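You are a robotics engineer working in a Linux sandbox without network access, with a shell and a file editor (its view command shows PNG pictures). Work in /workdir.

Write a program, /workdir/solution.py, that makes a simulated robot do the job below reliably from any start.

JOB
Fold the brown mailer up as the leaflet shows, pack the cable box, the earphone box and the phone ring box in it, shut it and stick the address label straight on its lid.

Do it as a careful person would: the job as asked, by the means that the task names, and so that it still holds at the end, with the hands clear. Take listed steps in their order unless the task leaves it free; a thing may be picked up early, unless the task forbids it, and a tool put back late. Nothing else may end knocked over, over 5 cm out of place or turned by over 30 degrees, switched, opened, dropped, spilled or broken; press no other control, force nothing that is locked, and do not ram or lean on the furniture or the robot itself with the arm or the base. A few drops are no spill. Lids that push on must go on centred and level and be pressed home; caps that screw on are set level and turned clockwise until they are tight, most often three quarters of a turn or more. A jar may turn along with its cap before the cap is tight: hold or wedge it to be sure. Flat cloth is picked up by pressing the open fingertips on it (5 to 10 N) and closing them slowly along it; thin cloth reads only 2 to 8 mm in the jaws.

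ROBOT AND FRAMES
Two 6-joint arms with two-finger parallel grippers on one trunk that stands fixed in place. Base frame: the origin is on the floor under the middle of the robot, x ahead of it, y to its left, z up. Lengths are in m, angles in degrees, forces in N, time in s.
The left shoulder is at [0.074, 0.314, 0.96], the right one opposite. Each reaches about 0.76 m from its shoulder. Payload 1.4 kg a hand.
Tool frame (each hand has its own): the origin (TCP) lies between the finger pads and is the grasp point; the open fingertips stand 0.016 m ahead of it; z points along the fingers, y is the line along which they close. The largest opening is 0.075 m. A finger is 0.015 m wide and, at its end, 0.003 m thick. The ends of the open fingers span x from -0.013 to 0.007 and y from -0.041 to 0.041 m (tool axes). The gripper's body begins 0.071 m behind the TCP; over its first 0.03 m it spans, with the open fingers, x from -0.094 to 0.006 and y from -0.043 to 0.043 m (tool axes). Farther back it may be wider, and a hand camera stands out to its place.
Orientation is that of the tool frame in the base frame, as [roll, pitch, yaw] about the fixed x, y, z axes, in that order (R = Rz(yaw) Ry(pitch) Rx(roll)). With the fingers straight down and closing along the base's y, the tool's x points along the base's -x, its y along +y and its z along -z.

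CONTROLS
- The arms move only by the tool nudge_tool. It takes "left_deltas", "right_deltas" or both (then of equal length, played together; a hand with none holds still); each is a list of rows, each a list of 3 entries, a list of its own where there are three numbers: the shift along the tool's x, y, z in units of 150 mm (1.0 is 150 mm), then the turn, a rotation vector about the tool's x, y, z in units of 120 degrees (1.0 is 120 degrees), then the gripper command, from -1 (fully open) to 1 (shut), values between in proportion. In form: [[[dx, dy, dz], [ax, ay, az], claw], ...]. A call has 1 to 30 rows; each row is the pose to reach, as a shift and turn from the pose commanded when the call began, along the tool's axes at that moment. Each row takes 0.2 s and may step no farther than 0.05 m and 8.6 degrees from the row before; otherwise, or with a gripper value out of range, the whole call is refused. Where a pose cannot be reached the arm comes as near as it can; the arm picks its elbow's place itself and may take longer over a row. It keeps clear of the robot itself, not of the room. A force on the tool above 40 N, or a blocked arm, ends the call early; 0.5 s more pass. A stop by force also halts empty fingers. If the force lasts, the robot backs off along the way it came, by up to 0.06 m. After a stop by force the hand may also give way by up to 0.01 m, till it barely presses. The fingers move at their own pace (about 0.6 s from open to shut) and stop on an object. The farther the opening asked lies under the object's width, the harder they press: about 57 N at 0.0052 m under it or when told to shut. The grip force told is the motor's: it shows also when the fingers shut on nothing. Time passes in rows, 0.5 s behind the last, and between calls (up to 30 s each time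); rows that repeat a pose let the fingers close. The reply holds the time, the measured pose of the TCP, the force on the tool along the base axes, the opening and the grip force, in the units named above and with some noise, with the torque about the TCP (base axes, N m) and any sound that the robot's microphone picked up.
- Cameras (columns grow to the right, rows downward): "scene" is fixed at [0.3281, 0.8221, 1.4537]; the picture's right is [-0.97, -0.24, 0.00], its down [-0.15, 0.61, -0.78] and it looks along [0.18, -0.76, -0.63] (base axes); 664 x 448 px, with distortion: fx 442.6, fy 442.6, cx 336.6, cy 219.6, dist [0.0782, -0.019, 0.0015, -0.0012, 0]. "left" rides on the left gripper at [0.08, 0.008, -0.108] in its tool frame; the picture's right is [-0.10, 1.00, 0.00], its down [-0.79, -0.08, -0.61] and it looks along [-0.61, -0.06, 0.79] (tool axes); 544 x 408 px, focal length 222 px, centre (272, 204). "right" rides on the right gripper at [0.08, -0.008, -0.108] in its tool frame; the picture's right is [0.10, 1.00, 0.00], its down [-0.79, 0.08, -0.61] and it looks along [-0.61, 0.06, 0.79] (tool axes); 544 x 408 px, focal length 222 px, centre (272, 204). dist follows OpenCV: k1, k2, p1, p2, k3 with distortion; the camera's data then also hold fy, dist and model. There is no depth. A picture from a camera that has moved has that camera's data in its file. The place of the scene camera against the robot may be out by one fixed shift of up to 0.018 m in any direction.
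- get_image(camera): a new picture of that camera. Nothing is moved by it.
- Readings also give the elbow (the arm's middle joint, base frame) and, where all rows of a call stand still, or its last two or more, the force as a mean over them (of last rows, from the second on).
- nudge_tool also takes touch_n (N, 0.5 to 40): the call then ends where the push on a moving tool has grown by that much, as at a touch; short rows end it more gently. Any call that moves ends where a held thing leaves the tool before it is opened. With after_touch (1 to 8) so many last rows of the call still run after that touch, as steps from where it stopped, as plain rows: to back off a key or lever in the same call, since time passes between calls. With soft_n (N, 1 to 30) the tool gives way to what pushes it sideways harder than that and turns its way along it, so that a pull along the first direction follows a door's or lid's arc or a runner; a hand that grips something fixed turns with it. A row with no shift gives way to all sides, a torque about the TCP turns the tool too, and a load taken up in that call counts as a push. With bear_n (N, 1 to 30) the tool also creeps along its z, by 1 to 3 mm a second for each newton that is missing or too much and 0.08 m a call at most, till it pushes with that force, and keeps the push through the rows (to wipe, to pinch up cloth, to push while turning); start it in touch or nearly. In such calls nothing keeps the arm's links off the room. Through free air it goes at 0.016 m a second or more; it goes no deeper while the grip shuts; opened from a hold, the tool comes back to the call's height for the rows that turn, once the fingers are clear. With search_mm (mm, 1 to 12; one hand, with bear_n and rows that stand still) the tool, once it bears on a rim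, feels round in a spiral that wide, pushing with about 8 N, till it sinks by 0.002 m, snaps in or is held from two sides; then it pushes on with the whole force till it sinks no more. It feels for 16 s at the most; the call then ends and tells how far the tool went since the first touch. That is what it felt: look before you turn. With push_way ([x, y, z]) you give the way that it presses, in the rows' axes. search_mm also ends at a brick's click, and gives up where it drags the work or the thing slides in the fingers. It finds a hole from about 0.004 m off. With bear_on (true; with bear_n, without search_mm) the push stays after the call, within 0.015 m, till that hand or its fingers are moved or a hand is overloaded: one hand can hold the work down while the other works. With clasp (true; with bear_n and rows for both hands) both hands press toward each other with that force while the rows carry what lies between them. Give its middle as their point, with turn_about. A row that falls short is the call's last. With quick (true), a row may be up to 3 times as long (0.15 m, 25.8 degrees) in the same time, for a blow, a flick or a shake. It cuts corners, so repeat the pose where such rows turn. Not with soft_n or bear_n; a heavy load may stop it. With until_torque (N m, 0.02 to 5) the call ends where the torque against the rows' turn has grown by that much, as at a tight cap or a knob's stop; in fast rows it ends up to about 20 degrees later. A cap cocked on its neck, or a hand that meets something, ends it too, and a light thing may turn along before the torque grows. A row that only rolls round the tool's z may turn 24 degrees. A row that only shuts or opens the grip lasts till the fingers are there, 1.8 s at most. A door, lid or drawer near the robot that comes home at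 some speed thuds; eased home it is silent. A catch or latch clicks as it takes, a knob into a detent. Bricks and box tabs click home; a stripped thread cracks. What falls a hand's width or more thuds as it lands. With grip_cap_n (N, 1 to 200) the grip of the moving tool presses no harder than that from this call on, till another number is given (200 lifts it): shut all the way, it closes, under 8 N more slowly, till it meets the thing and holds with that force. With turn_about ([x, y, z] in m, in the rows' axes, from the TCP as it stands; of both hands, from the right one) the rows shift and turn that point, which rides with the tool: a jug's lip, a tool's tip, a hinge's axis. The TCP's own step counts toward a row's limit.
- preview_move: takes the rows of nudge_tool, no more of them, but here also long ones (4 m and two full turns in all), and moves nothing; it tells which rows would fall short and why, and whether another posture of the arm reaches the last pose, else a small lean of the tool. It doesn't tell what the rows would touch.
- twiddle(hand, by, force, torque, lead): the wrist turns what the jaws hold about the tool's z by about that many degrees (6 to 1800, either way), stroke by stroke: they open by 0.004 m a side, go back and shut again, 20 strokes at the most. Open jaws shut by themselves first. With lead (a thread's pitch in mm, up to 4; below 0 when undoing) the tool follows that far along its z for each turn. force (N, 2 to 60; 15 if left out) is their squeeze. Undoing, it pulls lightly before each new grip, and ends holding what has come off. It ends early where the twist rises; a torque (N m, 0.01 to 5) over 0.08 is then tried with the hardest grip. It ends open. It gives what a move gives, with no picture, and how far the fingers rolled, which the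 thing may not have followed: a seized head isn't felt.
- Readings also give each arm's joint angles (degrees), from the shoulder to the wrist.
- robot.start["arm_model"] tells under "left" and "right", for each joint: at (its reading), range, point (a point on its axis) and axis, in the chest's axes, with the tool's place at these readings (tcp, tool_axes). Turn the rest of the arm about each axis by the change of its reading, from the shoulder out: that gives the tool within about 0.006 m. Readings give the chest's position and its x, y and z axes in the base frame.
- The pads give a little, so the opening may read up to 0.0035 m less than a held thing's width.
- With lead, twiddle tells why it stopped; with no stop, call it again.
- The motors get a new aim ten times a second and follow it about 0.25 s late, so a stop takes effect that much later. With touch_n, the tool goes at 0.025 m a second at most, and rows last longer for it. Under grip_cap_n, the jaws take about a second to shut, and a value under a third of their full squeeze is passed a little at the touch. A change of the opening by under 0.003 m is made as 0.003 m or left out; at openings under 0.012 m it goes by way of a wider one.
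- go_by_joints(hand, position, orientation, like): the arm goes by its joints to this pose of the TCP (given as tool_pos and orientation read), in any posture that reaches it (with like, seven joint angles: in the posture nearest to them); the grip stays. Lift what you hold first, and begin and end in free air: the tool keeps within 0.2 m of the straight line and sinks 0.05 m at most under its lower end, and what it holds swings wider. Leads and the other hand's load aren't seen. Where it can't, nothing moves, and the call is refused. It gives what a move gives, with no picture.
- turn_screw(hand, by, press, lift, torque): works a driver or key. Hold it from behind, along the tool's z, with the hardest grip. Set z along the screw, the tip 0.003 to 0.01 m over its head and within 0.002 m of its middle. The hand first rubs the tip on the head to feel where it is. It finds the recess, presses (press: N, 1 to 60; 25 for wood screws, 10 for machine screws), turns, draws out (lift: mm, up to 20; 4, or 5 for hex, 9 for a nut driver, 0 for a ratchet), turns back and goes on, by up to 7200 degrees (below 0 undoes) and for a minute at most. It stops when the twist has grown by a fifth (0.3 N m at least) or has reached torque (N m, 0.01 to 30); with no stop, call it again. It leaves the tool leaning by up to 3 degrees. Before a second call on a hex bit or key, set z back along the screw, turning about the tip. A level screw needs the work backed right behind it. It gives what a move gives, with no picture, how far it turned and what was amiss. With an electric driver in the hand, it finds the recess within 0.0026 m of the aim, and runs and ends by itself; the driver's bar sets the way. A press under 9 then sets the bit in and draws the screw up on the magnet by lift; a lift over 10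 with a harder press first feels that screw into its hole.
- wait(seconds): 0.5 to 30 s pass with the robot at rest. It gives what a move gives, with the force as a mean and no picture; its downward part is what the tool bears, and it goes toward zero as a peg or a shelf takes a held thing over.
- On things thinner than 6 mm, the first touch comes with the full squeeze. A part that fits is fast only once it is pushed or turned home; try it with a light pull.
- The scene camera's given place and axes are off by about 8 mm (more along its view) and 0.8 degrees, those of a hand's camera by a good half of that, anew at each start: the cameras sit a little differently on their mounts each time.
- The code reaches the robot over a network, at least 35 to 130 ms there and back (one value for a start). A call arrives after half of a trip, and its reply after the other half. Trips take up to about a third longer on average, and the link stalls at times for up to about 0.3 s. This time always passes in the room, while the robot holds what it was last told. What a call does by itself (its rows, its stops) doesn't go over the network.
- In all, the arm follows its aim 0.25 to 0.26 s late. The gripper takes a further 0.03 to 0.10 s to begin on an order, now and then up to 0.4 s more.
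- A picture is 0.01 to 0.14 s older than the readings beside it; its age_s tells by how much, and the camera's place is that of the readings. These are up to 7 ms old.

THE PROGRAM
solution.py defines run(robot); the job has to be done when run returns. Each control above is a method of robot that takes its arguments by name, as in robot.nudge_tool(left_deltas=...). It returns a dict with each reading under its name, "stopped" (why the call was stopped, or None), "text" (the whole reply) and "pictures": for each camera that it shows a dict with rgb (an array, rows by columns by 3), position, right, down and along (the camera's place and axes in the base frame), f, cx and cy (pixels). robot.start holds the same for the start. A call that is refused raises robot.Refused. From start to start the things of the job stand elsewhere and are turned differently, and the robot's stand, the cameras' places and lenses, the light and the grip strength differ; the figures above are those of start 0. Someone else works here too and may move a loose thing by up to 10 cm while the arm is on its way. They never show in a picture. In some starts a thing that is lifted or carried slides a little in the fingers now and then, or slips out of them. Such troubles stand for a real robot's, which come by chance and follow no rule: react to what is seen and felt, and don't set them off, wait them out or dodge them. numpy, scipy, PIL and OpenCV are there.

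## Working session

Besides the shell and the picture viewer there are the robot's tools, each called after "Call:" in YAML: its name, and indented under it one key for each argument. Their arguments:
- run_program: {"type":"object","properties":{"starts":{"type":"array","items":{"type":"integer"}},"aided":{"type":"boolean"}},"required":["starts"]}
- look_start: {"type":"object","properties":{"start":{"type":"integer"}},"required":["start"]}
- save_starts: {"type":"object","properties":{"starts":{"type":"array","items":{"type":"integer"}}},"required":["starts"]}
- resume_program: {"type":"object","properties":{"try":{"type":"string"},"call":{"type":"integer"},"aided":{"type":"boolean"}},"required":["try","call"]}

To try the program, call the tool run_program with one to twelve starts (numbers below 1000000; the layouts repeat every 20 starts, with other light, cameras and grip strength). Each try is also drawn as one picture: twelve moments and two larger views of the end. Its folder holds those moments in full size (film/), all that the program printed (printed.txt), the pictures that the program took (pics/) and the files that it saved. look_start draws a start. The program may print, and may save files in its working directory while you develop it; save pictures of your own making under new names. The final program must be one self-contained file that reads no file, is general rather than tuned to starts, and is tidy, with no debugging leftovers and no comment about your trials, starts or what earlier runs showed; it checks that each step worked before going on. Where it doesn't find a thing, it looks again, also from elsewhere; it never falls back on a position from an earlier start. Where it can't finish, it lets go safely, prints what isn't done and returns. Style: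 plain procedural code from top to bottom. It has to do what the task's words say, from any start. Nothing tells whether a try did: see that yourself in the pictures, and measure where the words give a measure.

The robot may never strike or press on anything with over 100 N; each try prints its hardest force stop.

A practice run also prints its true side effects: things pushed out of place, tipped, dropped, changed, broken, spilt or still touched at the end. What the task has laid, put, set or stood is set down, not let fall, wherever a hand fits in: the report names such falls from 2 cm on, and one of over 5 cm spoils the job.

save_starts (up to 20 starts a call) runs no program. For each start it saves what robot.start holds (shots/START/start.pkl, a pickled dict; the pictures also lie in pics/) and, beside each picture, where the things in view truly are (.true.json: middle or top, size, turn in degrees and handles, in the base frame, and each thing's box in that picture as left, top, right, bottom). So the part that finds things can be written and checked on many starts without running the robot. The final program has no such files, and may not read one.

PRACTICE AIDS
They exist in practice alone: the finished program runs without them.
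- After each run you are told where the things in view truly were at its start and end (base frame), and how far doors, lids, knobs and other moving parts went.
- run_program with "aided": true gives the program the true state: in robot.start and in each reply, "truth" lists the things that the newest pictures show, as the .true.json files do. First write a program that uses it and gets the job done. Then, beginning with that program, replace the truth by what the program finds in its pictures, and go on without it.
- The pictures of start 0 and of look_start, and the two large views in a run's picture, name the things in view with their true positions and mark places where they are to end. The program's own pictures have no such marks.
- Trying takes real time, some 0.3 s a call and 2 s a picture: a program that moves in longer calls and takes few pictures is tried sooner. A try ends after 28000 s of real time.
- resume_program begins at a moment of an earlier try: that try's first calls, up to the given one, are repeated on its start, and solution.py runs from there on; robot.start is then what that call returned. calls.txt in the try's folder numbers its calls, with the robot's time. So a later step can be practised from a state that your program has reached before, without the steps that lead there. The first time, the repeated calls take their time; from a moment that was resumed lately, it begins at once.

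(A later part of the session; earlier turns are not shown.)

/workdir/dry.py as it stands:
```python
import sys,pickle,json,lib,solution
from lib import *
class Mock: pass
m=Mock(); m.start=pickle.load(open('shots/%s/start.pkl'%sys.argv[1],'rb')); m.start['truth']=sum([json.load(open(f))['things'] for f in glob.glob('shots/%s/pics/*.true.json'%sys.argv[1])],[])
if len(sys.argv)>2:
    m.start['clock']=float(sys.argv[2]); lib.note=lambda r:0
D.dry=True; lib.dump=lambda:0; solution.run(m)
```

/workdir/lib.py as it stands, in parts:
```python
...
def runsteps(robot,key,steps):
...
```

View /workdir/start0/pics/000_scene.png

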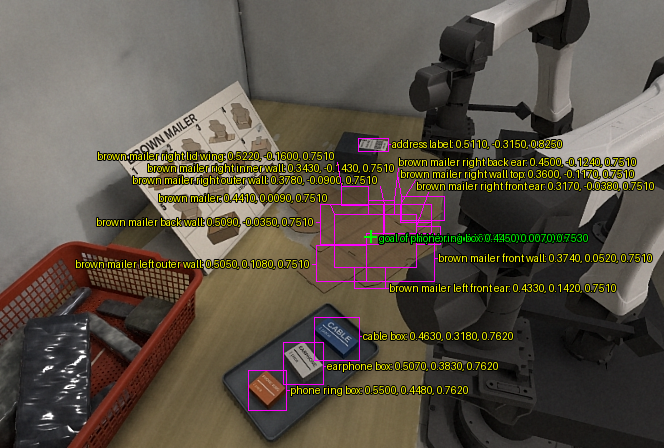

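```bash
cd /workdir && cat kin.py cal.py geo.py && ls v runs st | head -150
```

```text
import numpy as np
from scipy.spatial.transform import Rotation as Rot
def rpy(o): return Rot.from_euler('xyz',o,degrees=True).as_matrix()
def rot(axis,deg):
    a=np.array(axis,float); a/=np.linalg.norm(a); t=np.radians(deg)
    K=np.array([[0,-a[2],a[1]],[a[2],0,-a[0]],[-a[1],a[0],0]])
    return np.eye(3)+np.sin(t)*K+(1-np.cos(t))*K@K
J=[0,1,3,4,5,6]
class Arm:
    def __init__(s,start,h):
        m=start['arm_model'][h]; c=np.array(start['chest position'])
        s.at=np.array(m['at'])[J]; s.rng=np.array(m['range'])[J]
        s.pt=np.array(m['point'])[J]+c; s.ax=np.array(m['axis'])[J]; s.ax/=np.linalg.norm(s.ax,axis=1)[:,None]
        s.tcp=np.array(m['tcp'])+c; U,_,V=np.linalg.svd(np.array(m['tool_axes']).T); s.R=U@V
    def fk(s,q,full=False):
        R=np.eye(3);t=np.zeros(3);P=[];A=[]
        for i in range(6):
            P.append(R@s.pt[i]+t);A.append(R@s.ax[i])
            r=rot(s.ax[i],q[i]-s.at[i]); t=R@(s.pt[i]-r@s.pt[i])+t; R=R@r
        p=R@s.tcp+t
        if full: return p,R@s.R,np.array(P),np.array(A)
        return p,R@s.R
    def ik(s,p,R,q0=None,it=60,margin=0):
        q=np.array(s.at if q0 is None else q0,float)
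        for k in range(it):
            pp,RR,P,A=s.fk(q,True)
            e=np.r_[p-pp,0.2*Rot.from_matrix(R@RR.T).as_rotvec()]
            if np.linalg.norm(e)<1e-4: break
            Jm=np.vstack([np.cross(A,pp-P).T,0.2*A.T])
            dq=np.degrees(np.linalg.solve(Jm.T@Jm+1e-5*np.eye(6),Jm.T@e))
            dq*=min(1,15/max(abs(dq)))
            q=np.clip(q+dq,s.rng[:,0]+margin,s.rng[:,1]-margin)
        return q,np.linalg.norm(e)
    def slack(s,q): return np.minimum(q-s.rng[:,0],s.rng[:,1]-q)

LO=np.array([-148,-88,2,-88,2,-118.]);HI=np.array([173,118,175,88,178,118.])
def aik(h,p,R):
    """analytic IK, elbow up, wrist not flipped. returns q or None"""
    sg=1 if h=='right' else -1
    W=np.array(p)-0.044*R[:,0]-0.1663*R[:,2]-np.array([0.06,-0.3*sg,0.96])
    a=np.arctan2(W[1],W[0]); u=np.array([np.cos(a),np.sin(a),0]); n=np.array([-u[1],u[0],0]); z=R[:,2]
    d=z-n*(z@n)
    d/=np.linalg.norm(d)+1e-12
    a5=np.cross(d,n)
    w=W-0.074*d; r,hh=w@u-0.02,w[2]
    L1,L2=0.264,np.hypot(0.245,0.06); D=np.hypot(r,hh)
    if D>=L1+L2: return None
    q2=np.pi/2-np.arctan2(hh,r)-np.arccos(np.clip((L1*L1+D*D-L2*L2)/(2*L1*D),-1,1))
    e=np.array([r-L1*np.sin(q2),hh-L1*np.cos(q2)])
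    f=-np.arctan2(e[1],e[0])+np.arctan2(0.06,0.245)   # pitch down of forearm
    q3=f-q2+np.pi/2
    q4=np.arctan2(-d[2],d@u)-f
    q4=(q4+np.pi)%(2*np.pi)-np.pi
    q5=np.pi/2-sg*np.arcsin(np.clip(z@n,-1,1))
    x0=-a5; y0=np.cross(z,x0)
    q6=sg*np.arctan2(R[:,0]@y0,R[:,0]@x0)
    return np.degrees([sg*a,q2,q3,q4,q5,q6])
def slack(h,p,R):
    q=aik(h,p,R)
    return -99 if q is None else np.minimum(q-LO,HI-q).min()
import numpy as np, cv2
from kin import *
from scipy.optimize import least_squares
from scipy.ndimage import gaussian_filter1d, map_coordinates, gaussian_filter
OUT=np.array([[6.4, 39.59, 11.15], [6.47, 40.38, 6.3], [6.54, 41.45, 0.24], [6.64, 42.59, -7.03], [6.75, 44.42, -15.51], [6.86, 47.96, -24.0], [6.99, 51.89, -33.69], [7.12, 55.89, -43.39], [7.24, 59.57, -53.08]])/1000
INN=np.array([[3.72, 37.33, 14.79], [-1.47, 36.63, 12.97], [-6.88, 36.64, 9.94], [-11.42, 36.76, 5.09], [-16.8, 36.76, -0.97], [-23.0, 37.11, -8.24], [-29.21, 37.46, -15.51], [-36.24, 37.87, -24.0], [-43.89, 38.38, -32.48]])/1000
def nominal(h):
    sg=1 if h=='right' else -1
    r=np.array([0.0974*sg,0.9952,0]); r/=np.linalg.norm(r); a=np.array([-0.6093,0.0596*sg,0.7908]); a-=r*(a@r); a/=np.linalg.norm(a)
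    return np.array([0.0798,-0.008*sg,-0.1078]),np.array([r,np.cross(a,r),a]).T
def mount(h,rgb):
    p,R=nominal(h); g=gaussian_filter(rgb[...,0].astype(float)**0.7,0.7)
    t=np.linspace(0,8,25); P=[];S=[]
    for s in(1,-1):
        for c,k in((OUT,s),(INN,-s)):
            P.append(np.array([np.interp(t,np.arange(9),c[:,i]) for i in range(3)]).T*[1,s,1]-[0,.00046,0]); S.append(k)
    P=np.array(P);S=np.array(S)
    def pr(x):
        c=(P-p-x[:3])@(Rot.from_rotvec(x[3:]).as_matrix()@R); return c[...,:2]/c[...,2:]*222.2+[271.5,203.5]
    d=np.gradient(pr(np.zeros(6)),axis=1); d/=np.linalg.norm(d,axis=2)[...,None]; N=d[...,::-1]*[1,-1]*S[:,None,None]
    at=lambda U:map_coordinates(g,[U[...,1],U[...,0]],order=1)
    best=(-1e9,)
    for dz in(-.009,-.0045,0,.0045,.009):
        for a in np.arange(-.01,.0101,.001):
            for b in np.arange(-.01,.0101,.001):
                x=np.r_[R@[a,b,dz],0,0,0]; U=pr(x); sc=np.clip(at(U+1.5*N)-at(U-1.5*N),-5,5).sum()
                if sc>best[0]: best=(sc,x)
    x=best[1]
    for r in(3,2,2):
        U=pr(x); t=np.arange(-r,r+.01,.25); d=gaussian_filter1d(at(U[:,:,None]+t[:,None]*N[:,:,None]),2,axis=2,order=1)
        k=d[...,1:-1].argmax(2)[...,None]+1; a,b,c=[np.take_along_axis(d,k+i,2)[...,0] for i in(-1,0,1)]
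        Q=U+N*(t[k[...,0]]+.25*np.clip(.5*(a-c)/(a-2*b+c-1e-9),-1,1))[...,None]; w=np.clip(b/.6,0,1)
        x=least_squares(lambda x:np.r_[(((pr(x)-Q)*N).sum(2)*w/.3).ravel(),x[:3]/.004,x[3:]/.003],x,loss='soft_l1',x_scale=.001).x
    return p+x[:3],Rot.from_rotvec(x[3:]).as_matrix()@R,x
L=[]
for s in(1,-1):
    L+=[((s*.0883,-.048),(s*.0883,-.015)),((s*.0883,.015),(s*.0883,.048)),((s*.14975,-.045),(s*.14975,.045)),((s*.085,.058),(s*.085,.105)),((s*.085,-.058),(s*.085,-.105)),((s*.0768,.115),(s*.0768,.2)),((-.075,s*.0515),(0,s*.0515)),((0,s*.0515),(.075,s*.0515)),((0,.1093),(s*.07,.1093)),((0,.209),(s*.07,.209))]
def pin(P,p,R):
    c=(P-p)@R; return c[...,:2]/np.maximum(c[...,2:],1e-3)*222.2+[271.5,203.5]
def crease_obs(rgb,p,R,c,Rm,rng):
    rgb=rgb.astype(float); g=np.log(rgb.mean(2)+5); red=cv2.GaussianBlur((rgb[...,0]-rgb[...,2])/(rgb.sum(2)+5),(0,0),1.5); obs=[]
    for a,b in L:
        a=np.r_[a,.003];b=np.r_[b,.003];d=b-a;l=np.linalg.norm(d);d/=l;n=np.array([-d[1],d[0],0])
        k=max(1,int(l/0.016))
        for j in range(k):
            u=(j+np.linspace(0,1,12))*l/k; v=np.arange(-rng-.006,rng+.006,.0004)
            uv=pin((a+u[:,None,None]*d+v[None,:,None]*n)@Rm.T+c,p,R)
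            if uv.min()<2 or uv[...,0].max()>541 or uv[...,1].max()>405: continue
            if map_coordinates(red,[uv[...,1],uv[...,0]],order=1)[:,15:-15].mean(0).min()<0.05: continue
            pr=map_coordinates(g,[uv[...,1],uv[...,0]],order=1).mean(0)
            r=gaussian_filter1d(pr,10)-gaussian_filter1d(pr,5); i=15+np.argmax(r[15:-15])
            if r[i]<0.006: continue
            P0=a+u.mean()*d; obs.append((P0@Rm.T+c,Rm@n,pin((P0+v[i]*n)@Rm.T+c,p,R)))
    return tuple(map(np.array,zip(*obs))) if len(obs)>8 else None
def crease_res(ob,p,R):
    P0,N,Q=ob; ray=np.c_[(Q-[271.5,203.5])/222.2,np.ones(len(Q))]@R.T
    return ((p+ray*((P0[:,2]-p[2])/ray[:,2])[:,None]-P0)*N).sum(1)*1000
AX=np.array([[0,0,1.],[0,1,0],[0,1,0],[0,1,0],[0,0,-1],[1,0,0]])
PT=np.array([[.06,0,.919],[.08,0,.96],[.08,0,1.224],[.325,0,1.284],[.399,0,1.284],[.434,0,1.284]])
Q0=np.array([0,0,90,0,90,0.])
def fk(h,q,full=False):
    sg=1 if h=='right' else -1; R=np.eye(3);t=np.zeros(3);P=[];A=[];F=[]
    for i in range(6):
        ax=AX[i]*(sg if i in(0,4,5) else 1); P.append(R@PT[i]+t);A.append(R@ax)
        r=rot(ax,q[i]-Q0[i]); t=R@(PT[i]-r@PT[i])+t; R=R@r; F.append((R,t))
    o=np.array([0,-.3*sg,0]); p=R@[.5653,0,1.24]+t+o; RR=R@np.array([[0,0,1],[0,1,0],[-1,0,0.]])
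    return (p,RR,np.array(P)+o,np.array(A),[(R,t+o) for R,t in F]) if full else (p,RR)
COM=np.array([[.07,0,.95],[.08,0,1.09],[.2,0,1.275],[.385,0,1.32],[.42,0,1.284],[.47,0,1.28]]);MASS=np.array([.1,1.4,1.0,.47,.4,.7])
def torque(h,q):
    p,R,P,A,F=fk(h,q,True); C=np.array([R@c+t for (R,t),c in zip(F,COM)])
    return np.array([A[i]@np.cross(C[i:]-P[i],MASS[i:,None]*[0,0,-9.81]).sum(0) for i in range(6)])
def qof(read,h): return aik(h,np.array(read[h+'_tool_pos']),rpy(read[h+'_orientation']))
import numpy as np
from cal import *
BOX=np.array([(0,-15,8,-42,42,-10,16),(0,-50,8,-52,52,-40,-10),(0,-92,8,-62,62,-72,-48),(0,-96,8,-44,44,-103,-70),(0,-74,-14,-28,28,-190,-100),(0,62,100,-28,12,-140,-88),(0,0,70,-16,6,-125,-105),
 (1,-28,45,-26,26,-26,26),(2,-25,103,-28,28,-25,88),(3,0,280,-38,40,25,95)],float)
def boxes(h,p,R,w=75):
    """centre, axes, half sizes (mm) of an arm's parts"""
    q=aik(h,p,R); p,R,P,A,F=fk(h,q,True); m=np.diag([1,1 if h=='right' else -1,1])
    Fr=[(R@m,p),(F[4][0]@m,P[4]),(F[3][0]@m,P[3]),(F[2][0]@m,P[2])]
    x=BOX[:,1:].reshape(-1,3,2).copy(); x[:2,1]-=np.array([-1,1])*(75-w)/2
    A=np.array([Fr[int(k)][0] for k in BOX[:,0]]); c=np.einsum('kij,kj->ki',A,x.mean(2))+1000*np.array([Fr[int(k)][1] for k in BOX[:,0]])
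    return c,A,(x[...,1]-x[...,0])/2
def sat(a,b,full=False):
    RA,RB=a[1][:,None],b[1][None]; Z=np.zeros((len(a[0]),len(b[0]),3))
    ax=np.stack([RA[...,i]+Z for i in range(3)]+[RB[...,i]+Z for i in range(3)]+[np.cross(RA[...,i],RB[...,j]) for i in range(3) for j in range(3)],-2)
    n=np.linalg.norm(ax,axis=-1,keepdims=True); ax=np.where(n>1e-3,ax/(n+1e-9),ax[...,:1,:])
    s=abs((ax@(a[0][:,None]-b[0])[...,None])[...,0])-(abs(ax@RA)*a[2][:,None,None]).sum(-1)-(abs(ax@RB)*b[2][None,:,None]).sum(-1)
    return s.max(2) if full else s.max(2).min()
def aabb(*L):
    x=np.array(L,float).reshape(-1,3,2); return x.mean(2),np.tile(np.eye(3),(len(x),1,1)),(x[...,1]-x[...,0])/2
BODY=aabb((-100,156,-500,500,740,850),(0,135,-365,-235,740,1000),(0,135,235,365,740,1000))
TABLE=aabb((150,1000,-900,900,700,750))
def sub(b,sl): return tuple(x[sl] for x in b)
def place(c,yaw,p,R,tip):
    Rm=rot([0,0,1],yaw); Rw=Rm@R
    return np.array([c[0],c[1],.75])+Rm@(np.array(p)/1000.)-Rw@np.array(tip),Rw
KJ=np.array([80,80,80,10,10,10.])
def compliance(h,p,R,tip):
    _,_,P,A,_=fk(h,aik(h,p,R),True); Jm=np.cross(A,p+R@np.array(tip)-P).T; return 1000*(Jm/KJ)@Jm.T
runs:
002_start0
003_start7
004_start7
005_start7
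006_start7
007_start7
008_start7
009_start7
010_start7
011_start10
012_start10
013_start10
014_start10
015_start10
016_start18
017_start18
018_start10
019_start10
020_start10
021_start10
022_start10
023_start10
024_start10
025_start10
026_start10
027_start7
028_start10
029_start10
030_start10
031_start10
032_start10
033_start10
034_start10

st:
10_1.10.pkl
10_16.00.pkl
10_16.80.pkl
10_17.10.pkl
10_38.60.pkl
10_45.50.pkl
10_59.30.pkl

v:
a.png
b.png
m0.png
m1.png
```

```bash
cd /workdir && cat > solution.py <<'E'
import sys; sys.path.insert(0,'/workdir')
from steps import *
def run(robot): runsteps(robot,'10',[square,tucklift,tuckpush])
E
python3 dry.py 10 38.6; cat mont.py
```

```text
resumed /workdir/st/10_38.60.pkl 38.6
== tuckpush
  best pin ((-30, 0), 90, 10, -30) [169.  39.  44.  51.  31.]
== end
import sys,cv2,numpy as np,glob,os
# usage: mont.py out scale cols files...
out,sc,cols=sys.argv[1],float(sys.argv[2]),int(sys.argv[3])
ims=[]
for f in sys.argv[4:]:
    crop=None
    if '@' in f:
        f,c=f.split('@'); crop=[int(x) for x in c.split(',')]
    im=cv2.imread(f)
    if crop: im=im[crop[1]:crop[3],crop[0]:crop[2]]
    g=float(os.environ.get('G',0.75))
    im=(255*(im/255.)**g).astype(np.uint8)
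    im=cv2.resize(im,None,fx=sc,fy=sc,interpolation=cv2.INTER_CUBIC if sc>1 else cv2.INTER_AREA)
    cv2.putText(im,os.path.basename(f)[:-4],(3,14),0,0.5,(0,255,255),1)
    ims.append(im)
h=max(i.shape[0] for i in ims);w=max(i.shape[1] for i in ims)
rows=(len(ims)+cols-1)//cols
M=np.zeros((rows*h,cols*w,3),np.uint8)
for k,i in enumerate(ims): M[k//cols*h:k//cols*h+i.shape[0],k%cols*w:k%cols*w+i.shape[1]]=i
cv2.imwrite(out,M)
```

Call:
resume_program:
  try: "034_start10"
  call: 28
  aided: true

```text
start 10: the program ran to its end; ended at 65 s after 24 calls; force stops 0; side effects: none; picture: runs/035_start10/film.png
truly, at the start (base frame, m): brown mailer middle [0.42, -0.037, 0.751], turned -96.0 degrees; cable box middle [0.519, 0.364, 0.762], turned 41.0 degrees; brown mailer inside top [0.424, -0.037, 0.753], turned -96.0 degrees; earphone box middle [0.568, 0.303, 0.762], turned 33.0 degrees; phone ring box middle [0.616, 0.242, 0.762], turned 44.0 degrees; address label middle [0.511, -0.415, 0.825], turned -90.0 degrees; brown mailer right front ear middle [0.33, -0.135, 0.751], turned to -0.0 degrees (shut 90.0, open 0.0); brown mailer front wall middle [0.34, -0.028, 0.751], turned to 0.0 degrees (shut 90.0, open 0.0); brown mailer right outer wall middle [0.407, -0.153, 0.751], turned to -0.0 degrees (shut 90.0, open 0.0); brown mailer right wall top middle [0.404, -0.185, 0.751], turned to -0.0 degrees (shut 90.0, open 0.0); brown mailer right inner wall middle [0.4, -0.217, 0.751], turned to -0.0 degrees (shut 90.0, open 0.0); brown mailer left front ear middle [0.353, 0.079, 0.751], turned to -0.0 degrees (shut 90.0, open 0.0); brown mailer right back ear middle [0.487, -0.152, 0.751], turned to 0.0 degrees (shut 90.0, open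 0.0); brown mailer back wall middle [0.5, -0.045, 0.751], turned to -0.0 degrees (shut 90.0, open 0.0); brown mailer left outer wall middle [0.433, 0.08, 0.751], turned to -0.0 degrees (shut 90.0, open 0.0); brown mailer left wall top middle [0.436, 0.112, 0.751], turned to -0.0 degrees (shut 90.0, open 0.0)
truly, at the end (base frame, m): brown mailer middle [0.348, -0.037, 0.751], turned -89.0 degrees; cable box middle [0.519, 0.364, 0.762], turned 41.0 degrees; brown mailer inside top [0.352, -0.037, 0.753], turned -89.0 degrees; earphone box middle [0.568, 0.303, 0.762], turned 33.0 degrees; phone ring box middle [0.616, 0.242, 0.762], turned 44.0 degrees; address label middle [0.511, -0.415, 0.825], turned -90.0 degrees; brown mailer right lid wing middle [0.473, -0.133, 0.832], turned to 0.0 degrees (shut 90.0, open 0.0); brown mailer back wall middle [0.419, -0.036, 0.773], turned to 47.9 degrees (shut 90.0, open 0.0); brown mailer front wall middle [0.268, -0.039, 0.752], turned to 0.0 degrees (shut 90.0, open 0.0); brown mailer left outer wall middle [0.345, 0.08, 0.752], turned to 0.0 degrees (shut 90.0, open 0.0); brown mailer left front ear middle [0.267, 0.068, 0.752], turned to 0.0 degrees (shut 90.0, open 0.0); brown mailer left back ear middle [0.416, 0.071, 0.772], turned to 0.0 degrees (shut 90.0, open 0.0); brown mailer left wall top middle [0.345, 0.113, 0.752], turned to 0.1 degrees (shut 90.0, open 0.0); brown mailer lid middle [0.471, -0.035, 0.832], turned to 0.9 degrees (shut 90.0, open 0.0); brown mailer tuck flap middle [0.52, -0.034, 0.889], turned to 0.0 degrees (shut 90.0, open 0.0); brown mailer left lid wing middle [0.469, 0.063, 0.832], turned to 0.0 degrees (shut 90.0, open 0.0)
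truly, parts that move: brown mailer right front ear turns from 90 (shut) to 0 (open) degrees: -0 at the start, -0 to -0 on the way, 0 at the end; brown mailer front wall turns from 90 (shut) to 0 (open) degrees: 0 at the start, 0 to 0 on the way, 0 at the end; brown mailer right outer wall turns from 90 (shut) to 0 (open) degrees: -0 at the start, -0 to -0 on the way, 0 at the end; brown mailer right wall top turns from 90 (shut) to 0 (open) degrees: -0 at the start, -0 to 0.1 on the way, 0.1 at the end; brown mailer right inner wall turns from 90 (shut) to 0 (open) degrees: -0 at the start, -0 to -0 on the way, -0 at the end; brown mailer left front ear turns from 90 (shut) to 0 (open) degrees: -0 at the start, -0 to -0 on the way, 0 at the end; brown mailer right back ear turns from 90 (shut) to 0 (open) degrees: 0 at the start, 0 to 0 on the way, 0 at the end; brown mailer back wall turns from 90 (shut) to 0 (open) degrees: -0 at the start, -0 to 106.7 on the way, 47.9 at the end
resumed /workdir/st/10_38.60.pkl 38.6
== before tuckpush call 29
  best pin ((-30, 0), 90, 10, -30) [169.  39.  44.  51.  31.]
pin l -33 -8 2 F -1 -2 21 w0.0 | 0 0 1 -90 0 | bw=10
in r 65 228 19 F 2 1 0 w0.0 | 0 0 1 -89 0 | bw=10
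0 r 66 197 94 F 1 3 -1 w0.0 | 0 0 1 -89 0 | bw=32 lid=6
2 r 66 141 147 F 1 4 0 w0.0 | -1 0 1 -89 0 | bw=56 lid=10
4 r 61 65 174 F 0 3 0 w0.0 | -1 1 1 -89 0 | bw=82 lid=9
6 r 59 -11 166 F 0 1 0 w0.0 | -1 1 1 -89 0 | bw=107 lid=9
off r 133 142 149 F -1 1 0 w0.0 | 0 0 1 -89 0 | bw=48
== before end call 49
```

View /workdir/runs/035_start10/film.png

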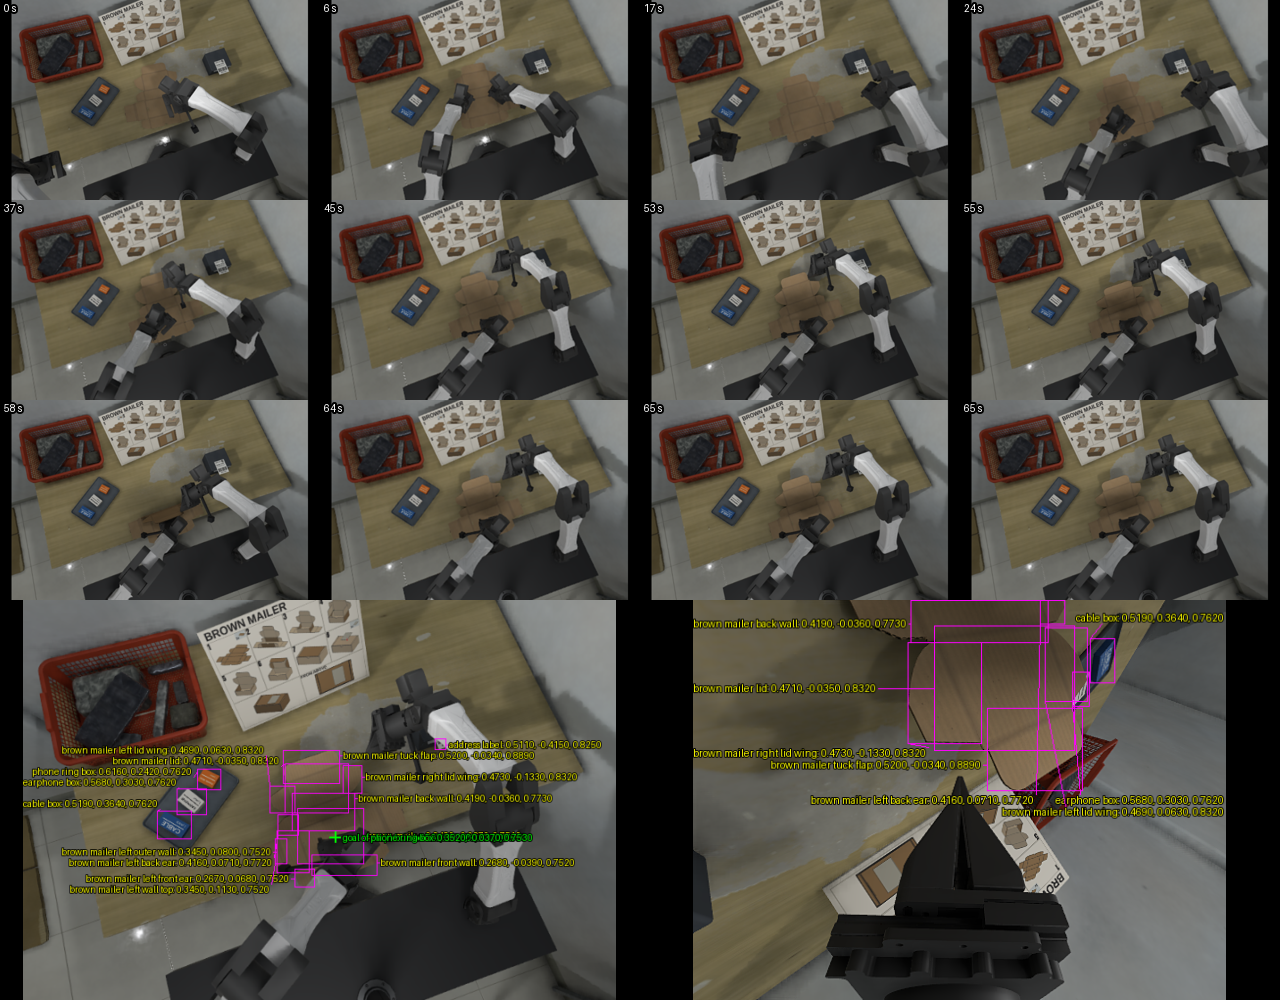

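```bash
cd /workdir && ls runs/035_start10/pics runs/035_start10/film; tail -25 runs/035_start10/calls.txt | cut -c1-200; grep -h "bw=\|be=\|fe=" runs/03[0-4]*/printed.txt | cut -c1-120 | tail -40
```

```text
runs/035_start10/film:
00_0s.png
01_6s.png
02_17s.png
03_24s.png
04_37s.png
05_45s.png
06_53s.png
07_55s.png
08_58s.png
09_64s.png
10_65s.png
11_65s.png

runs/035_start10/pics:
045_scene.json
045_scene.png
047_scene.json
047_scene.png
049_scene.json
049_scene.png
051_scene.json
051_scene.png
056_scene.json
056_scene.png
057_left.json
057_left.png
058_right.json
058_right.png
060_scene.json
060_scene.png
061_left.json
061_left.png
062_right.json
062_right.png
28 38.6 s wait
29 39.7 s wait
30 41.7 s nudge_tool
31 45.4 s nudge_tool
32 46.8 s nudge_tool
33 49.4 s nudge_tool
34 51.4 s nudge_tool
35 53.2 s nudge_tool
36 53.3 s get_image
37 54.7 s nudge_tool
38 54.8 s get_image
39 56.3 s nudge_tool
40 56.4 s get_image
41 57.8 s nudge_tool
42 57.9 s get_image
43 60.1 s nudge_tool
44 61.3 s nudge_tool
45 63.6 s nudge_tool
46 63.7 s get_image
47 63.8 s get_image
48 63.9 s get_image
49 65.0 s wait
50 65.1 s get_image
51 65.2 s get_image
52 65.3 s get_image
over l [-112.4  128.8   90.4] F [ 0 -1  0] w0.0/46 | [-1 -2  1] -97.0 0 | bw=34 rbe=88
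0 l [-113.8  145.2   68.9] F [0 0 1] w0.0/46 | [-1 -2  1] -97.0 0 | bw=34 rbe=88
15 l [-111.8  152.7   58. ] F [ 0 -1  1] w0.0/46 | [-2 -4  1] -98.0 0 | bw=32 lwing=-6 lid=-3 rbe=88
30 l [-109.3  160.    46.2] F [ 0 -2  1] w0.0/46 | [-4 -7  1] -100.0 0 | bw=28 lwing=-11 lid=-6 rbe=87
45 l [-109.9  168.7   35.9] F [-1 -2  1] w0.0/46 | [-6 -9  1] -101.0 0 | bw=23 lwing=-12 lid=-8 rbe=87
60 l [-109.8  176.9   25.5] F [-1 -2  2] w0.0/46 | [ -7 -11   2] -102.0 0 | bw=20 lwing=-15 lid=-9 rbe=86
off l [-117.   135.3   85.8] F [1 3 0] w0.0/46 | [  0 -22   2] -97.0 0 | bw=18 lwing=-1 lid=-2 rbe=88
5 r 68 234 24 F 2 3 -1 w55.2 | 0 0 1 -92 0 | bw=4 lid=3
15 r 69 221 69 F 4 -2 -2 w55.2 | 0 0 1 -92 0 | bw=15 lid=11
30 r 47 186 128 F -1 2 0 w54.9 | 0 0 1 -92 0 | bw=3
45 r 45 144 161 F 0 1 0 w54.9 | 0 0 1 -92 0 | bw=3
60 r 48 93 180 F 0 2 -1 w54.9 | 0 0 1 -92 0 | bw=3
75 r 52 70 194 F 0 5 1 w54.9 | 0 0 1 -92 0 | bw=3
off r 83 54 186 F 1 2 2 w54.9 | 0 0 1 -92 0 | bw=3
10 r 67 228 46 F 4 4 -2 w60.5 | 0 0 1 -92 0 | bw=9 lid=7
20 r 68 209 91 F 5 3 -1 w60.5 | 0 0 1 -92 0 | bw=21 lid=11
30 r 69 190 118 F 2 5 0 w60.5 | 0 0 1 -92 0 | bw=32 lid=12
up r 45 162 139 F -1 1 0 w59.9 | -1 2 1 -90 0 | bw=9 lid=-2
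off r 112 157 130 F 0 0 0 w59.9 | 0 0 2 -90 0 | bw=10
pin l -36 -33 2 F 0 0 18 w0.0 | 0 0 1 -90 0 | bw=10
in r 65 226 19 F 1 -1 0 w50.1 | 0 0 1 -90 0 | bw=10
0 r 61 195 94 F 0 2 -1 w50.1 | -1 1 1 -89 0 | bw=33 lid=6
2 r 63 148 140 F 2 1 -2 w50.4 | -1 1 2 -89 0 | bw=53 lid=8 tuck=-5
4 r 65 93 167 F 2 3 -3 w50.7 | -1 1 4 -89 3 | bw=74 lid=4 tuck=-20
6 r 70 21 170 F 1 0 -1 w50.1 | 0 -3 1 -91 0 | bw=47 lid=3 tuck=-12
off r 115 128 159 F -1 -1 -1 w50.1 | 0 0 1 -91 0 | bw=37 tuck=-12
```

```bash
cd /workdir && grep -o "[a-z]*w=[0-9]*" runs/*/printed.txt | awk -F'[:=]' '$3>45{print}' | sort | uniq -c | head -40; grep -l "rbe=1[0-9][0-9]" runs/*/printed.txt; grep -h "rbe=" runs/02[0-9]*/printed.txt | cut -c1-110 | head -70
```

```text
      1 runs/034_start10/printed.txt:bw=47
      1 runs/034_start10/printed.txt:bw=53
      1 runs/034_start10/printed.txt:bw=74
      1 runs/035_start10/printed.txt:bw=107
      1 runs/035_start10/printed.txt:bw=48
      1 runs/035_start10/printed.txt:bw=56
      1 runs/035_start10/printed.txt:bw=82
runs/025_start10/printed.txt
10 r [126.6  76.8  12.8] F [7 0 0] w60.5/3 | [0 0 2] -96.0 0 | rbe=13
20 r [124.5  76.5  19.3] F [ 7 -1  1] w60.5/4 | [-1  0  2] -96.0 0 | rbe=21
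30 r [121.7  76.8  25.2] F [ 6 -2  3] w60.5/3 | [-1  0  2] -96.0 0 | rbe=30
40 r [117.7  76.8  31. ] F [5 1 3] w60.5/3 | [-1  0  2] -96.0 0 | rbe=38
off r [148.5  76.1  30.5] F [ 0  1 -1] w59.9/0 | [-1  0  2] -96.0 0 | rbe=14
pin l [-26.7 161.8  -1.6] F [ 0 -2 20] w0.0/46 | [-2 -6  2] -96.0 0 | rbe=14
10 r [114.9 169.1  15.5] F [ 6 -2  0] w60.5/3 | [-2 -6  2] -96.0 0 | rbe=14 rwing=14
20 r [113.1 169.4  21.5] F [ 5  2 -1] w60.5/3 | [-2 -6  2] -96.0 0 | rbe=14 rwing=20
30 r [110.7 169.   25.4] F [ 6 -1  1] w60.5/3 | [-2 -6  2] -96.0 0 | rbe=14 rwing=26
40 r [107.9 168.7  29. ] F [ 8 -3  2] w60.5/4 | [-2 -6  2] -96.0 0 | rbe=14 rwing=32
off r [142.5 168.   31.3] F [-1  2  0] w59.9/0 | [-2 -6  2] -96.0 0 | rbe=14 rwing=11
pin l [-43.3 -14.3  -1.6] F [ 2  0 19] w0.0/45 | [0 0 1] -95.0 0 | rbe=14 rwing=11
10 r [204.9 -25.1  19.5] F [ 5 -1  0] w60.5/3 | [0 0 1] -95.0 0 | rbe=14? riw=6 rwing=11? row=3 rwt=7
20 r [198.1 -24.7  38.9] F [5 0 1] w60.5/2 | [0 0 1] -95.0 0 | rbe=14? riw=14 rwing=11? row=5 rwt=14
30 r [163.1 -17.9  58.4] F [1 0 0] w59.9/0 | [0 0 1] -95.0 0 | rbe=14? riw=-1 rwing=11? rwt=7
off r [223.4 -25.3  59.3] F [-1  1  0] w59.9/0 | [0 0 1] -95.0 0 | rbe=14? riw=-1 rwing=11? rwt=7
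 r [176.9  -2.9  49.8] F [-1 -2  0] w40.0/0 | [0 0 1] -95.0 0 | rbe=14? riw=-1 rwing=11? rwt=7
 r [146.1  -3.6  68.6] F [0 2 0] w40.0/0 | [0 0 1] -95.0 0 | rbe=14? riw=-1 rwing=11? rwt=7
 r [111.1  -2.8  48.4] F [ 0 -1  1] w40.0/0 | [0 0 1] -95.0 0 | rbe=14 riw=-1 rwing=11? rwt=7
 r [97.  -2.5 44.3] F [0 1 0] w40.0/0 | [0 0 1] -95.0 0 | rbe=14 riw=-1? rwing=11? rwt=7
 r [85.7 -4.  45.2] F [1 0 0] w40.0/0 | [0 0 1] -95.0 0 | rbe=14 riw=-1? rwing=11? rwt=7
 r [75.4 -2.1 46.9] F [ 0  1 -1] w40.0/0 | [0 0 1] -95.0 0 | rbe=14 riw=-1? rwing=11? rwt=7
 r [66.6 -2.3 47.4] F [ 0 -1  0] w40.0/0 | [0 0 1] -95.0 0 | rbe=14 riw=-1? rwing=11? rwt=7
 r [84.  -0.8 45.9] F [0 0 0] w40.0/0 | [0 0 1] -95.0 0 | rbe=14 riw=-1 rwing=11? rwt=7
20 r [125.4  77.1  17.7] F [ 6 -2  2] w60.5/4 | [0 0 1] -96.0 0 | rbe=20
40 r [117.4  77.4  30.7] F [ 8 -1  3] w60.5/3 | [0 0 1] -96.0 0 | rbe=39
55 r [110.5  77.7  37.8] F [ 6 -2  4] w60.5/3 | [0 0 1] -96.0 0 | rbe=51
off r [148.1  73.3  38.4] F [-1  2 -1] w59.9/0 | [0 0 1] -96.0 0 | rbe=22
low r [145.5  80.9   6. ] F [ 0 -2  0] w40.0/0 | [0 0 1] -96.0 0 | rbe=22
in r [115.5  79.3   8. ] F [1 0 0] w40.0/0 | [0 0 1] -96.0 0 | rbe=27
45 r [109.3  78.7  16.5] F [ 0  3 -1] w40.0/0 | [0 0 1] -96.0 0 | rbe=42
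70 r [101.7  78.8  27.8] F [ 1 -3  0] w40.0/0 | [0 0 1] -96.0 0 | rbe=66
90 r [91.5 79.4 33.3] F [0 2 0] w40.0/0 | [0 0 1] -96.0 0 | rbe=86
110 r [83.9 82.5 34.1] F [1 0 0] w40.0/0 | [0 0 1] -96.0 0 | rbe=100
130 r [83.7 80.6 24.1] F [-1  2  1] w40.0/0 | [0 0 1] -96.0 0 | rbe=106
free r [132.1  83.1  35.7] F [ 0  0 -1] w0.0/46 | [0 0 1] -96.0 0 | rbe=42
pre r [88.6 89.9 42.5] F [0 2 0] w40.0/0 | [0 0 1] -96.0 0 | rbe=59
grip r [85.2 87.2 35.9] F [ 1 -1  0] w2.5/15 | [1 0 1] -96.0 0 | rbe=89
15 r [85.4 81.1 43.2] F [-2  5 -4] w2.5/15 | [1 0 2] -96.0 0 | bw=9 rbe=88
30 r [87.4 71.2 48. ] F [ 0  3 -2] w2.5/15 | [ 2 -2  3] -98.0 1 | bw=16 lfe=1 low=1 rbe=88
45 r [90.4 59.6 50.2] F [ 1  4 -3] w2.5/15 | [ 3 -5  3] -99.0 1 | bw=23 lfe=1 low=1 rbe=88
60 r [92.2 47.9 49.7] F [ 1  4 -2] w2.8/16 | [ 4 -7  2] -100.0 0 | bw=31 lfe=1 low=1 rbe=89
75 r [93.  40.2 49.6] F [2 4 3] w2.8/16 | [ 3 -8  1] -101.0 0 | bw=37 lfe=1 low=1 rbe=88
90 r [92.2 36.5 49.5] F [3 4 6] w2.8/16 | [ 3 -9  1] -101.0 0 | bw=41 lfe=1 low=1 rbe=89
open r [87.  25.6 44.2] F [1 0 0] w39.8/0 | [ 3 -9  1] -101.0 0 | bw=13 lfe=1 low=1 rbe=74
away r [ 85.4 -19.2 112. ] F [ 0 -1 -1] w0.0/46 | [ 3 -9  1] -101.0 0 | bw=13 lfe=1 low=1 rbe=51
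up l [-87.4 -65.   23.6] F [0 1 0] w0.0/46 | [ -6 -17   1] -97.0 0 | bw=36 lfe=1 rbe=89
over l [-40.1 152.2 118.7] F [0 0 0] w0.0/46 | [ -7 -19   1] -97.0 0 | bw=36 lfe=1? rbe=89
0 l [-40.2 152.6 118. ] F [0 0 0] w0.0/46 | [ -7 -19   1] -97.0 0 | bw=36 lfe=1? rbe=89
20 l [-41.8 153.5 109.7] F [1 0 1] w0.0/46 | [ -7 -19   1] -97.0 0 | bw=36 lfe=1? rbe=89
40 l [-42.4 153.9 100.1] F [0 1 0] w0.0/46 | [ -7 -19   1] -97.0 0 | bw=36 lfe=1? rbe=89
60 l [-42.3 154.9 100.3] F [ 0 -1  0] w0.0/45 | [ -7 -19   1] -97.0 0 | bw=36 lfe=1? rbe=89
80 l [-42.4 156.   98.7] F [-1 -1  0] w0.0/46 | [ -7 -19   1] -97.0 0 | bw=36 lfe=1? rbe=89
off l [-42.6 148.4 101.7] F [1 1 0] w0.0/46 | [ -7 -19   1] -97.0 0 | bw=36 lfe=1? rbe=89
```

```bash
cd /workdir && for r in 023 024 025 026; do echo $r; grep -h "rbe=" runs/${r}_*/printed.txt | cut -c1-110 | head -24; done
```

```text
023
024
10 r [126.6  76.8  12.8] F [7 0 0] w60.5/3 | [0 0 2] -96.0 0 | rbe=13
20 r [124.5  76.5  19.3] F [ 7 -1  1] w60.5/4 | [-1  0  2] -96.0 0 | rbe=21
30 r [121.7  76.8  25.2] F [ 6 -2  3] w60.5/3 | [-1  0  2] -96.0 0 | rbe=30
40 r [117.7  76.8  31. ] F [5 1 3] w60.5/3 | [-1  0  2] -96.0 0 | rbe=38
off r [148.5  76.1  30.5] F [ 0  1 -1] w59.9/0 | [-1  0  2] -96.0 0 | rbe=14
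pin l [-26.7 161.8  -1.6] F [ 0 -2 20] w0.0/46 | [-2 -6  2] -96.0 0 | rbe=14
10 r [114.9 169.1  15.5] F [ 6 -2  0] w60.5/3 | [-2 -6  2] -96.0 0 | rbe=14 rwing=14
20 r [113.1 169.4  21.5] F [ 5  2 -1] w60.5/3 | [-2 -6  2] -96.0 0 | rbe=14 rwing=20
30 r [110.7 169.   25.4] F [ 6 -1  1] w60.5/3 | [-2 -6  2] -96.0 0 | rbe=14 rwing=26
40 r [107.9 168.7  29. ] F [ 8 -3  2] w60.5/4 | [-2 -6  2] -96.0 0 | rbe=14 rwing=32
off r [142.5 168.   31.3] F [-1  2  0] w59.9/0 | [-2 -6  2] -96.0 0 | rbe=14 rwing=11
pin l [-43.3 -14.3  -1.6] F [ 2  0 19] w0.0/45 | [0 0 1] -95.0 0 | rbe=14 rwing=11
10 r [204.9 -25.1  19.5] F [ 5 -1  0] w60.5/3 | [0 0 1] -95.0 0 | rbe=14? riw=6 rwing=11? row=3 rwt=7
20 r [198.1 -24.7  38.9] F [5 0 1] w60.5/2 | [0 0 1] -95.0 0 | rbe=14? riw=14 rwing=11? row=5 rwt=14
30 r [163.1 -17.9  58.4] F [1 0 0] w59.9/0 | [0 0 1] -95.0 0 | rbe=14? riw=-1 rwing=11? rwt=7
off r [223.4 -25.3  59.3] F [-1  1  0] w59.9/0 | [0 0 1] -95.0 0 | rbe=14? riw=-1 rwing=11? rwt=7
 r [176.9  -2.9  49.8] F [-1 -2  0] w40.0/0 | [0 0 1] -95.0 0 | rbe=14? riw=-1 rwing=11? rwt=7
 r [146.1  -3.6  68.6] F [0 2 0] w40.0/0 | [0 0 1] -95.0 0 | rbe=14? riw=-1 rwing=11? rwt=7
 r [111.1  -2.8  48.4] F [ 0 -1  1] w40.0/0 | [0 0 1] -95.0 0 | rbe=14 riw=-1 rwing=11? rwt=7
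 r [97.  -2.5 44.3] F [0 1 0] w40.0/0 | [0 0 1] -95.0 0 | rbe=14 riw=-1? rwing=11? rwt=7
 r [85.7 -4.  45.2] F [1 0 0] w40.0/0 | [0 0 1] -95.0 0 | rbe=14 riw=-1? rwing=11? rwt=7
 r [75.4 -2.1 46.9] F [ 0  1 -1] w40.0/0 | [0 0 1] -95.0 0 | rbe=14 riw=-1? rwing=11? rwt=7
 r [66.6 -2.3 47.4] F [ 0 -1  0] w40.0/0 | [0 0 1] -95.0 0 | rbe=14 riw=-1? rwing=11? rwt=7
 r [84.  -0.8 45.9] F [0 0 0] w40.0/0 | [0 0 1] -95.0 0 | rbe=14 riw=-1 rwing=11? rwt=7
025
20 r [125.4  77.1  17.7] F [ 6 -2  2] w60.5/4 | [0 0 1] -96.0 0 | rbe=20
40 r [117.4  77.4  30.7] F [ 8 -1  3] w60.5/3 | [0 0 1] -96.0 0 | rbe=39
55 r [110.5  77.7  37.8] F [ 6 -2  4] w60.5/3 | [0 0 1] -96.0 0 | rbe=51
off r [148.1  73.3  38.4] F [-1  2 -1] w59.9/0 | [0 0 1] -96.0 0 | rbe=22
low r [145.5  80.9   6. ] F [ 0 -2  0] w40.0/0 | [0 0 1] -96.0 0 | rbe=22
in r [115.5  79.3   8. ] F [1 0 0] w40.0/0 | [0 0 1] -96.0 0 | rbe=27
45 r [109.3  78.7  16.5] F [ 0  3 -1] w40.0/0 | [0 0 1] -96.0 0 | rbe=42
70 r [101.7  78.8  27.8] F [ 1 -3  0] w40.0/0 | [0 0 1] -96.0 0 | rbe=66
90 r [91.5 79.4 33.3] F [0 2 0] w40.0/0 | [0 0 1] -96.0 0 | rbe=86
110 r [83.9 82.5 34.1] F [1 0 0] w40.0/0 | [0 0 1] -96.0 0 | rbe=100
130 r [83.7 80.6 24.1] F [-1  2  1] w40.0/0 | [0 0 1] -96.0 0 | rbe=106
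026
free r [132.1  83.1  35.7] F [ 0  0 -1] w0.0/46 | [0 0 1] -96.0 0 | rbe=42
```

```bash
cd /workdir && for r in 025 027 028 029; do echo $r; cut -c1-120 runs/${r}_*/printed.txt | tail -32; done
```

```text
025
pin l [-64.1   9.6  -2.5] F [ 2  0 21] w0.0/46 | [0 0 1] -96.0 0 | 
20 r [125.4  77.1  17.7] F [ 6 -2  2] w60.5/4 | [0 0 1] -96.0 0 | rbe=20
40 r [117.4  77.4  30.7] F [ 8 -1  3] w60.5/3 | [0 0 1] -96.0 0 | rbe=39
55 r [110.5  77.7  37.8] F [ 6 -2  4] w60.5/3 | [0 0 1] -96.0 0 | rbe=51
off r [148.1  73.3  38.4] F [-1  2 -1] w59.9/0 | [0 0 1] -96.0 0 | rbe=22
low r [145.5  80.9   6. ] F [ 0 -2  0] w40.0/0 | [0 0 1] -96.0 0 | rbe=22
in r [115.5  79.3   8. ] F [1 0 0] w40.0/0 | [0 0 1] -96.0 0 | rbe=27
45 r [109.3  78.7  16.5] F [ 0  3 -1] w40.0/0 | [0 0 1] -96.0 0 | rbe=42
   set 23.6 23.6
70 r [101.7  78.8  27.8] F [ 1 -3  0] w40.0/0 | [0 0 1] -96.0 0 | rbe=66
   set 37.6 36.9
90 r [91.5 79.4 33.3] F [0 2 0] w40.0/0 | [0 0 1] -96.0 0 | rbe=86
   set 51.3 51.2
!! no ik right [ 0.4915 -0.0957  0.7838]
!! slack right -99 None
   extra: {'right hand out of reach, approached as far as the arm can': 'row 8 (row 8: joint 4 at its end (1 is at the s
STOPPED None
110 r [83.9 82.5 34.1] F [1 0 0] w40.0/0 | [0 0 1] -96.0 0 | rbe=100
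   set 77.7 77.5
!! no ik right [ 0.4924 -0.0868  0.7703]
!! slack right -99 None
   extra: {'right hand out of reach, approached as far as the arm can': 'row 5 (row 5: joint 4 at its end (1 is at the s
STOPPED None
130 r [83.7 80.6 24.1] F [-1  2  1] w40.0/0 | [0 0 1] -96.0 0 | rbe=106
   set 96.0 95.7
95.1
027
   extra: {'left hand out of reach, approached as far as the arm can': 'row 1 (row 1: the arm would meet the other arm; 
STOPPED None
55 l [-117.   168.8   15.3] F [-7 -1  0] w60.6/4 | [0 0 2] -93.0 0 | lwing=14
   extra: {'left hand out of reach, approached as far as the arm can': 'row 1 (row 1: the arm would meet the other arm; 
STOPPED None
off l [-98.  173.1  44.4] F [1 1 0] w60.0/0 | [0 0 2] -93.0 0 | lwing=3
   extra: {'right hand out of reach, approached as far as the arm can': "row 4 (row 4: the arm would meet the robot's bo
STOPPED None
pin r [ 49.6 -33.9   4.5] F [-1 -2 14] w0.0/38 | [0 0 1] -93.0 0 | lwing=3
   extra: {'right hand out of reach, approached as far as the arm can': "row 1 (row 1: the arm would meet the robot's bo
STOPPED None
low l [-94.1 171.6  12.4] F [-1 -4  1] w30.0/0 | [0 0 1] -93.0 0 | lwing=3
in l [-62.8 169.3  11.6] F [ 0  2 -1] w30.0/0 | [0 0 1] -93.0 0 | lwing=3
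mid l [-55.4 168.6  29. ] F [0 2 0] w12.0/0 | [0 0 1] -93.0 0 | lwing=3
grip l [-54.5 169.1  29.9] F [ 0 -2  0] w0.0/26 | [0 0 1] -93.0 0 | lwing=3
(15, 45, 0) l [-55.6 156.7  65.7] F [ 0 -1  0] w0.0/27 | [0 0 1] -93.0 0 | lwing=3
(30, 45, 0) l [-59.2 138.5  88. ] F [ 0  2 -2] w0.0/27 | [0 0 1] -93.0 0 | lwing=3
(60, 35, 0) l [-67.3  87.6 113.6] F [1 0 0] w0.0/26 | [0 0 1] -93.0 0 | lwing=3
(80, 20, 0) l [-73.6  53.8 120. ] F [1 0 1] w0.0/26 | [0 0 1] -93.0 0 | lwing=3?
(80, 0, 0) l [-73.1  67.  118. ] F [ 2 -1 -2] w0.0/26 | [0 0 1] -93.0 0 | lwing=3?
!! slack left -22.84555663883728 [   3.8522   59.7207   76.8142  109.1084   16.5413 -140.8456]
   extra: {'left hand out of reach, approached as far as the arm can': 'row 1 (row 1: joint 5 at its end (1 is at the sh
STOPPED None
(80, -15, 0) l [-72.6  66.3 117.7] F [ 1 -1 -2] w0.0/26 | [0 0 1] -93.0 0 | lwing=3?
   extra: {'left hand out of reach, approached as far as the arm can': 'row 1 (row 1: joint 5 at its end (1 is at the sh
STOPPED None
(80, 0, 0) l [-74.8  66.7 116.7] F [ 0 -1 -1] w0.0/26 | [0 0 1] -93.0 0 | lwing=3?
   extra: {'left hand out of reach, approached as far as the arm can': 'row 1 (row 1: joint 5 at its end (1 is at the sh
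STOPPED None
(90, 0, -20) l [-75.1  65.7 116.6] F [ 1  0 -1] w0.0/26 | [0 0 1] -93.0 0 | lwing=3?
(100, 0, -45) l [-107.7   68.2  104.4] F [ 0 -1  0] w0.0/26 | [0 0 1] -93.0 0 | lwing=3
open l [-108.6   74.6  104.8] F [1 0 0] w49.8/0 | [0 0 1] -93.0 0 | lwing=3
028
pre r [88.6 89.9 42.5] F [0 2 0] w40.0/0 | [0 0 1] -96.0 0 | rbe=59
grip r [85.2 87.2 35.9] F [ 1 -1  0] w2.5/15 | [1 0 1] -96.0 0 | rbe=89
15 r [85.4 81.1 43.2] F [-2  5 -4] w2.5/15 | [1 0 2] -96.0 0 | bw=9 rbe=88
30 r [87.4 71.2 48. ] F [ 0  3 -2] w2.5/15 | [ 2 -2  3] -98.0 1 | bw=16 lfe=1 low=1 rbe=88
45 r [90.4 59.6 50.2] F [ 1  4 -3] w2.5/15 | [ 3 -5  3] -99.0 1 | bw=23 lfe=1 low=1 rbe=88
60 r [92.2 47.9 49.7] F [ 1  4 -2] w2.8/16 | [ 4 -7  2] -100.0 0 | bw=31 lfe=1 low=1 rbe=89
75 r [93.  40.2 49.6] F [2 4 3] w2.8/16 | [ 3 -8  1] -101.0 0 | bw=37 lfe=1 low=1 rbe=88
90 r [92.2 36.5 49.5] F [3 4 6] w2.8/16 | [ 3 -9  1] -101.0 0 | bw=41 lfe=1 low=1 rbe=89
open r [87.  25.6 44.2] F [1 0 0] w39.8/0 | [ 3 -9  1] -101.0 0 | bw=13 lfe=1 low=1 rbe=74
away r [ 85.4 -19.2 112. ] F [ 0 -1 -1] w0.0/46 | [ 3 -9  1] -101.0 0 | bw=13 lfe=1 low=1 rbe=51
029
up l [-87.4 -65.   23.6] F [0 1 0] w0.0/46 | [ -6 -17   1] -97.0 0 | bw=36 lfe=1 rbe=89
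over l [-40.1 152.2 118.7] F [0 0 0] w0.0/46 | [ -7 -19   1] -97.0 0 | bw=36 lfe=1? rbe=89
!! no ik left [ 0.5763 -0.0223  0.8541]
!! slack left -99 None
   extra: {'left hand out of reach, approached as far as the arm can': "row 1 (row 1: the arm can't take that pose from 
STOPPED None
0 l [-40.2 152.6 118. ] F [0 0 0] w0.0/46 | [ -7 -19   1] -97.0 0 | bw=36 lfe=1? rbe=89
!! no ik left [ 0.5884 -0.0246  0.8384]
!! slack left -99 None
   extra: {'left hand out of reach, approached as far as the arm can': "row 2 (row 2: the arm can't take that pose from 
STOPPED None
20 l [-41.8 153.5 109.7] F [1 0 1] w0.0/46 | [ -7 -19   1] -97.0 0 | bw=36 lfe=1? rbe=89
!! no ik left [ 0.6005 -0.027   0.8226]
!! slack left -99 None
   extra: {'left hand out of reach, approached as far as the arm can': "row 1 (row 1: the arm can't take that pose from 
STOPPED None
40 l [-42.4 153.9 100.1] F [0 1 0] w0.0/46 | [ -7 -19   1] -97.0 0 | bw=36 lfe=1? rbe=89
!! no ik left [ 0.6126 -0.0293  0.8069]
!! slack left -99 None
   extra: {'left hand out of reach, approached as far as the arm can': "row 1 (row 1: the arm can't take that pose from 
STOPPED None
60 l [-42.3 154.9 100.3] F [ 0 -1  0] w0.0/45 | [ -7 -19   1] -97.0 0 | bw=36 lfe=1? rbe=89
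!! no ik left [ 0.6246 -0.0317  0.7911]
!! slack left -99 None
   extra: {'left hand out of reach, approached as far as the arm can': "row 1 (row 1: the arm can't take that pose from 
STOPPED None
80 l [-42.4 156.   98.7] F [-1 -1  0] w0.0/46 | [ -7 -19   1] -97.0 0 | bw=36 lfe=1? rbe=89
off l [-42.6 148.4 101.7] F [1 1 0] w0.0/46 | [ -7 -19   1] -97.0 0 | bw=36 lfe=1? rbe=89
```

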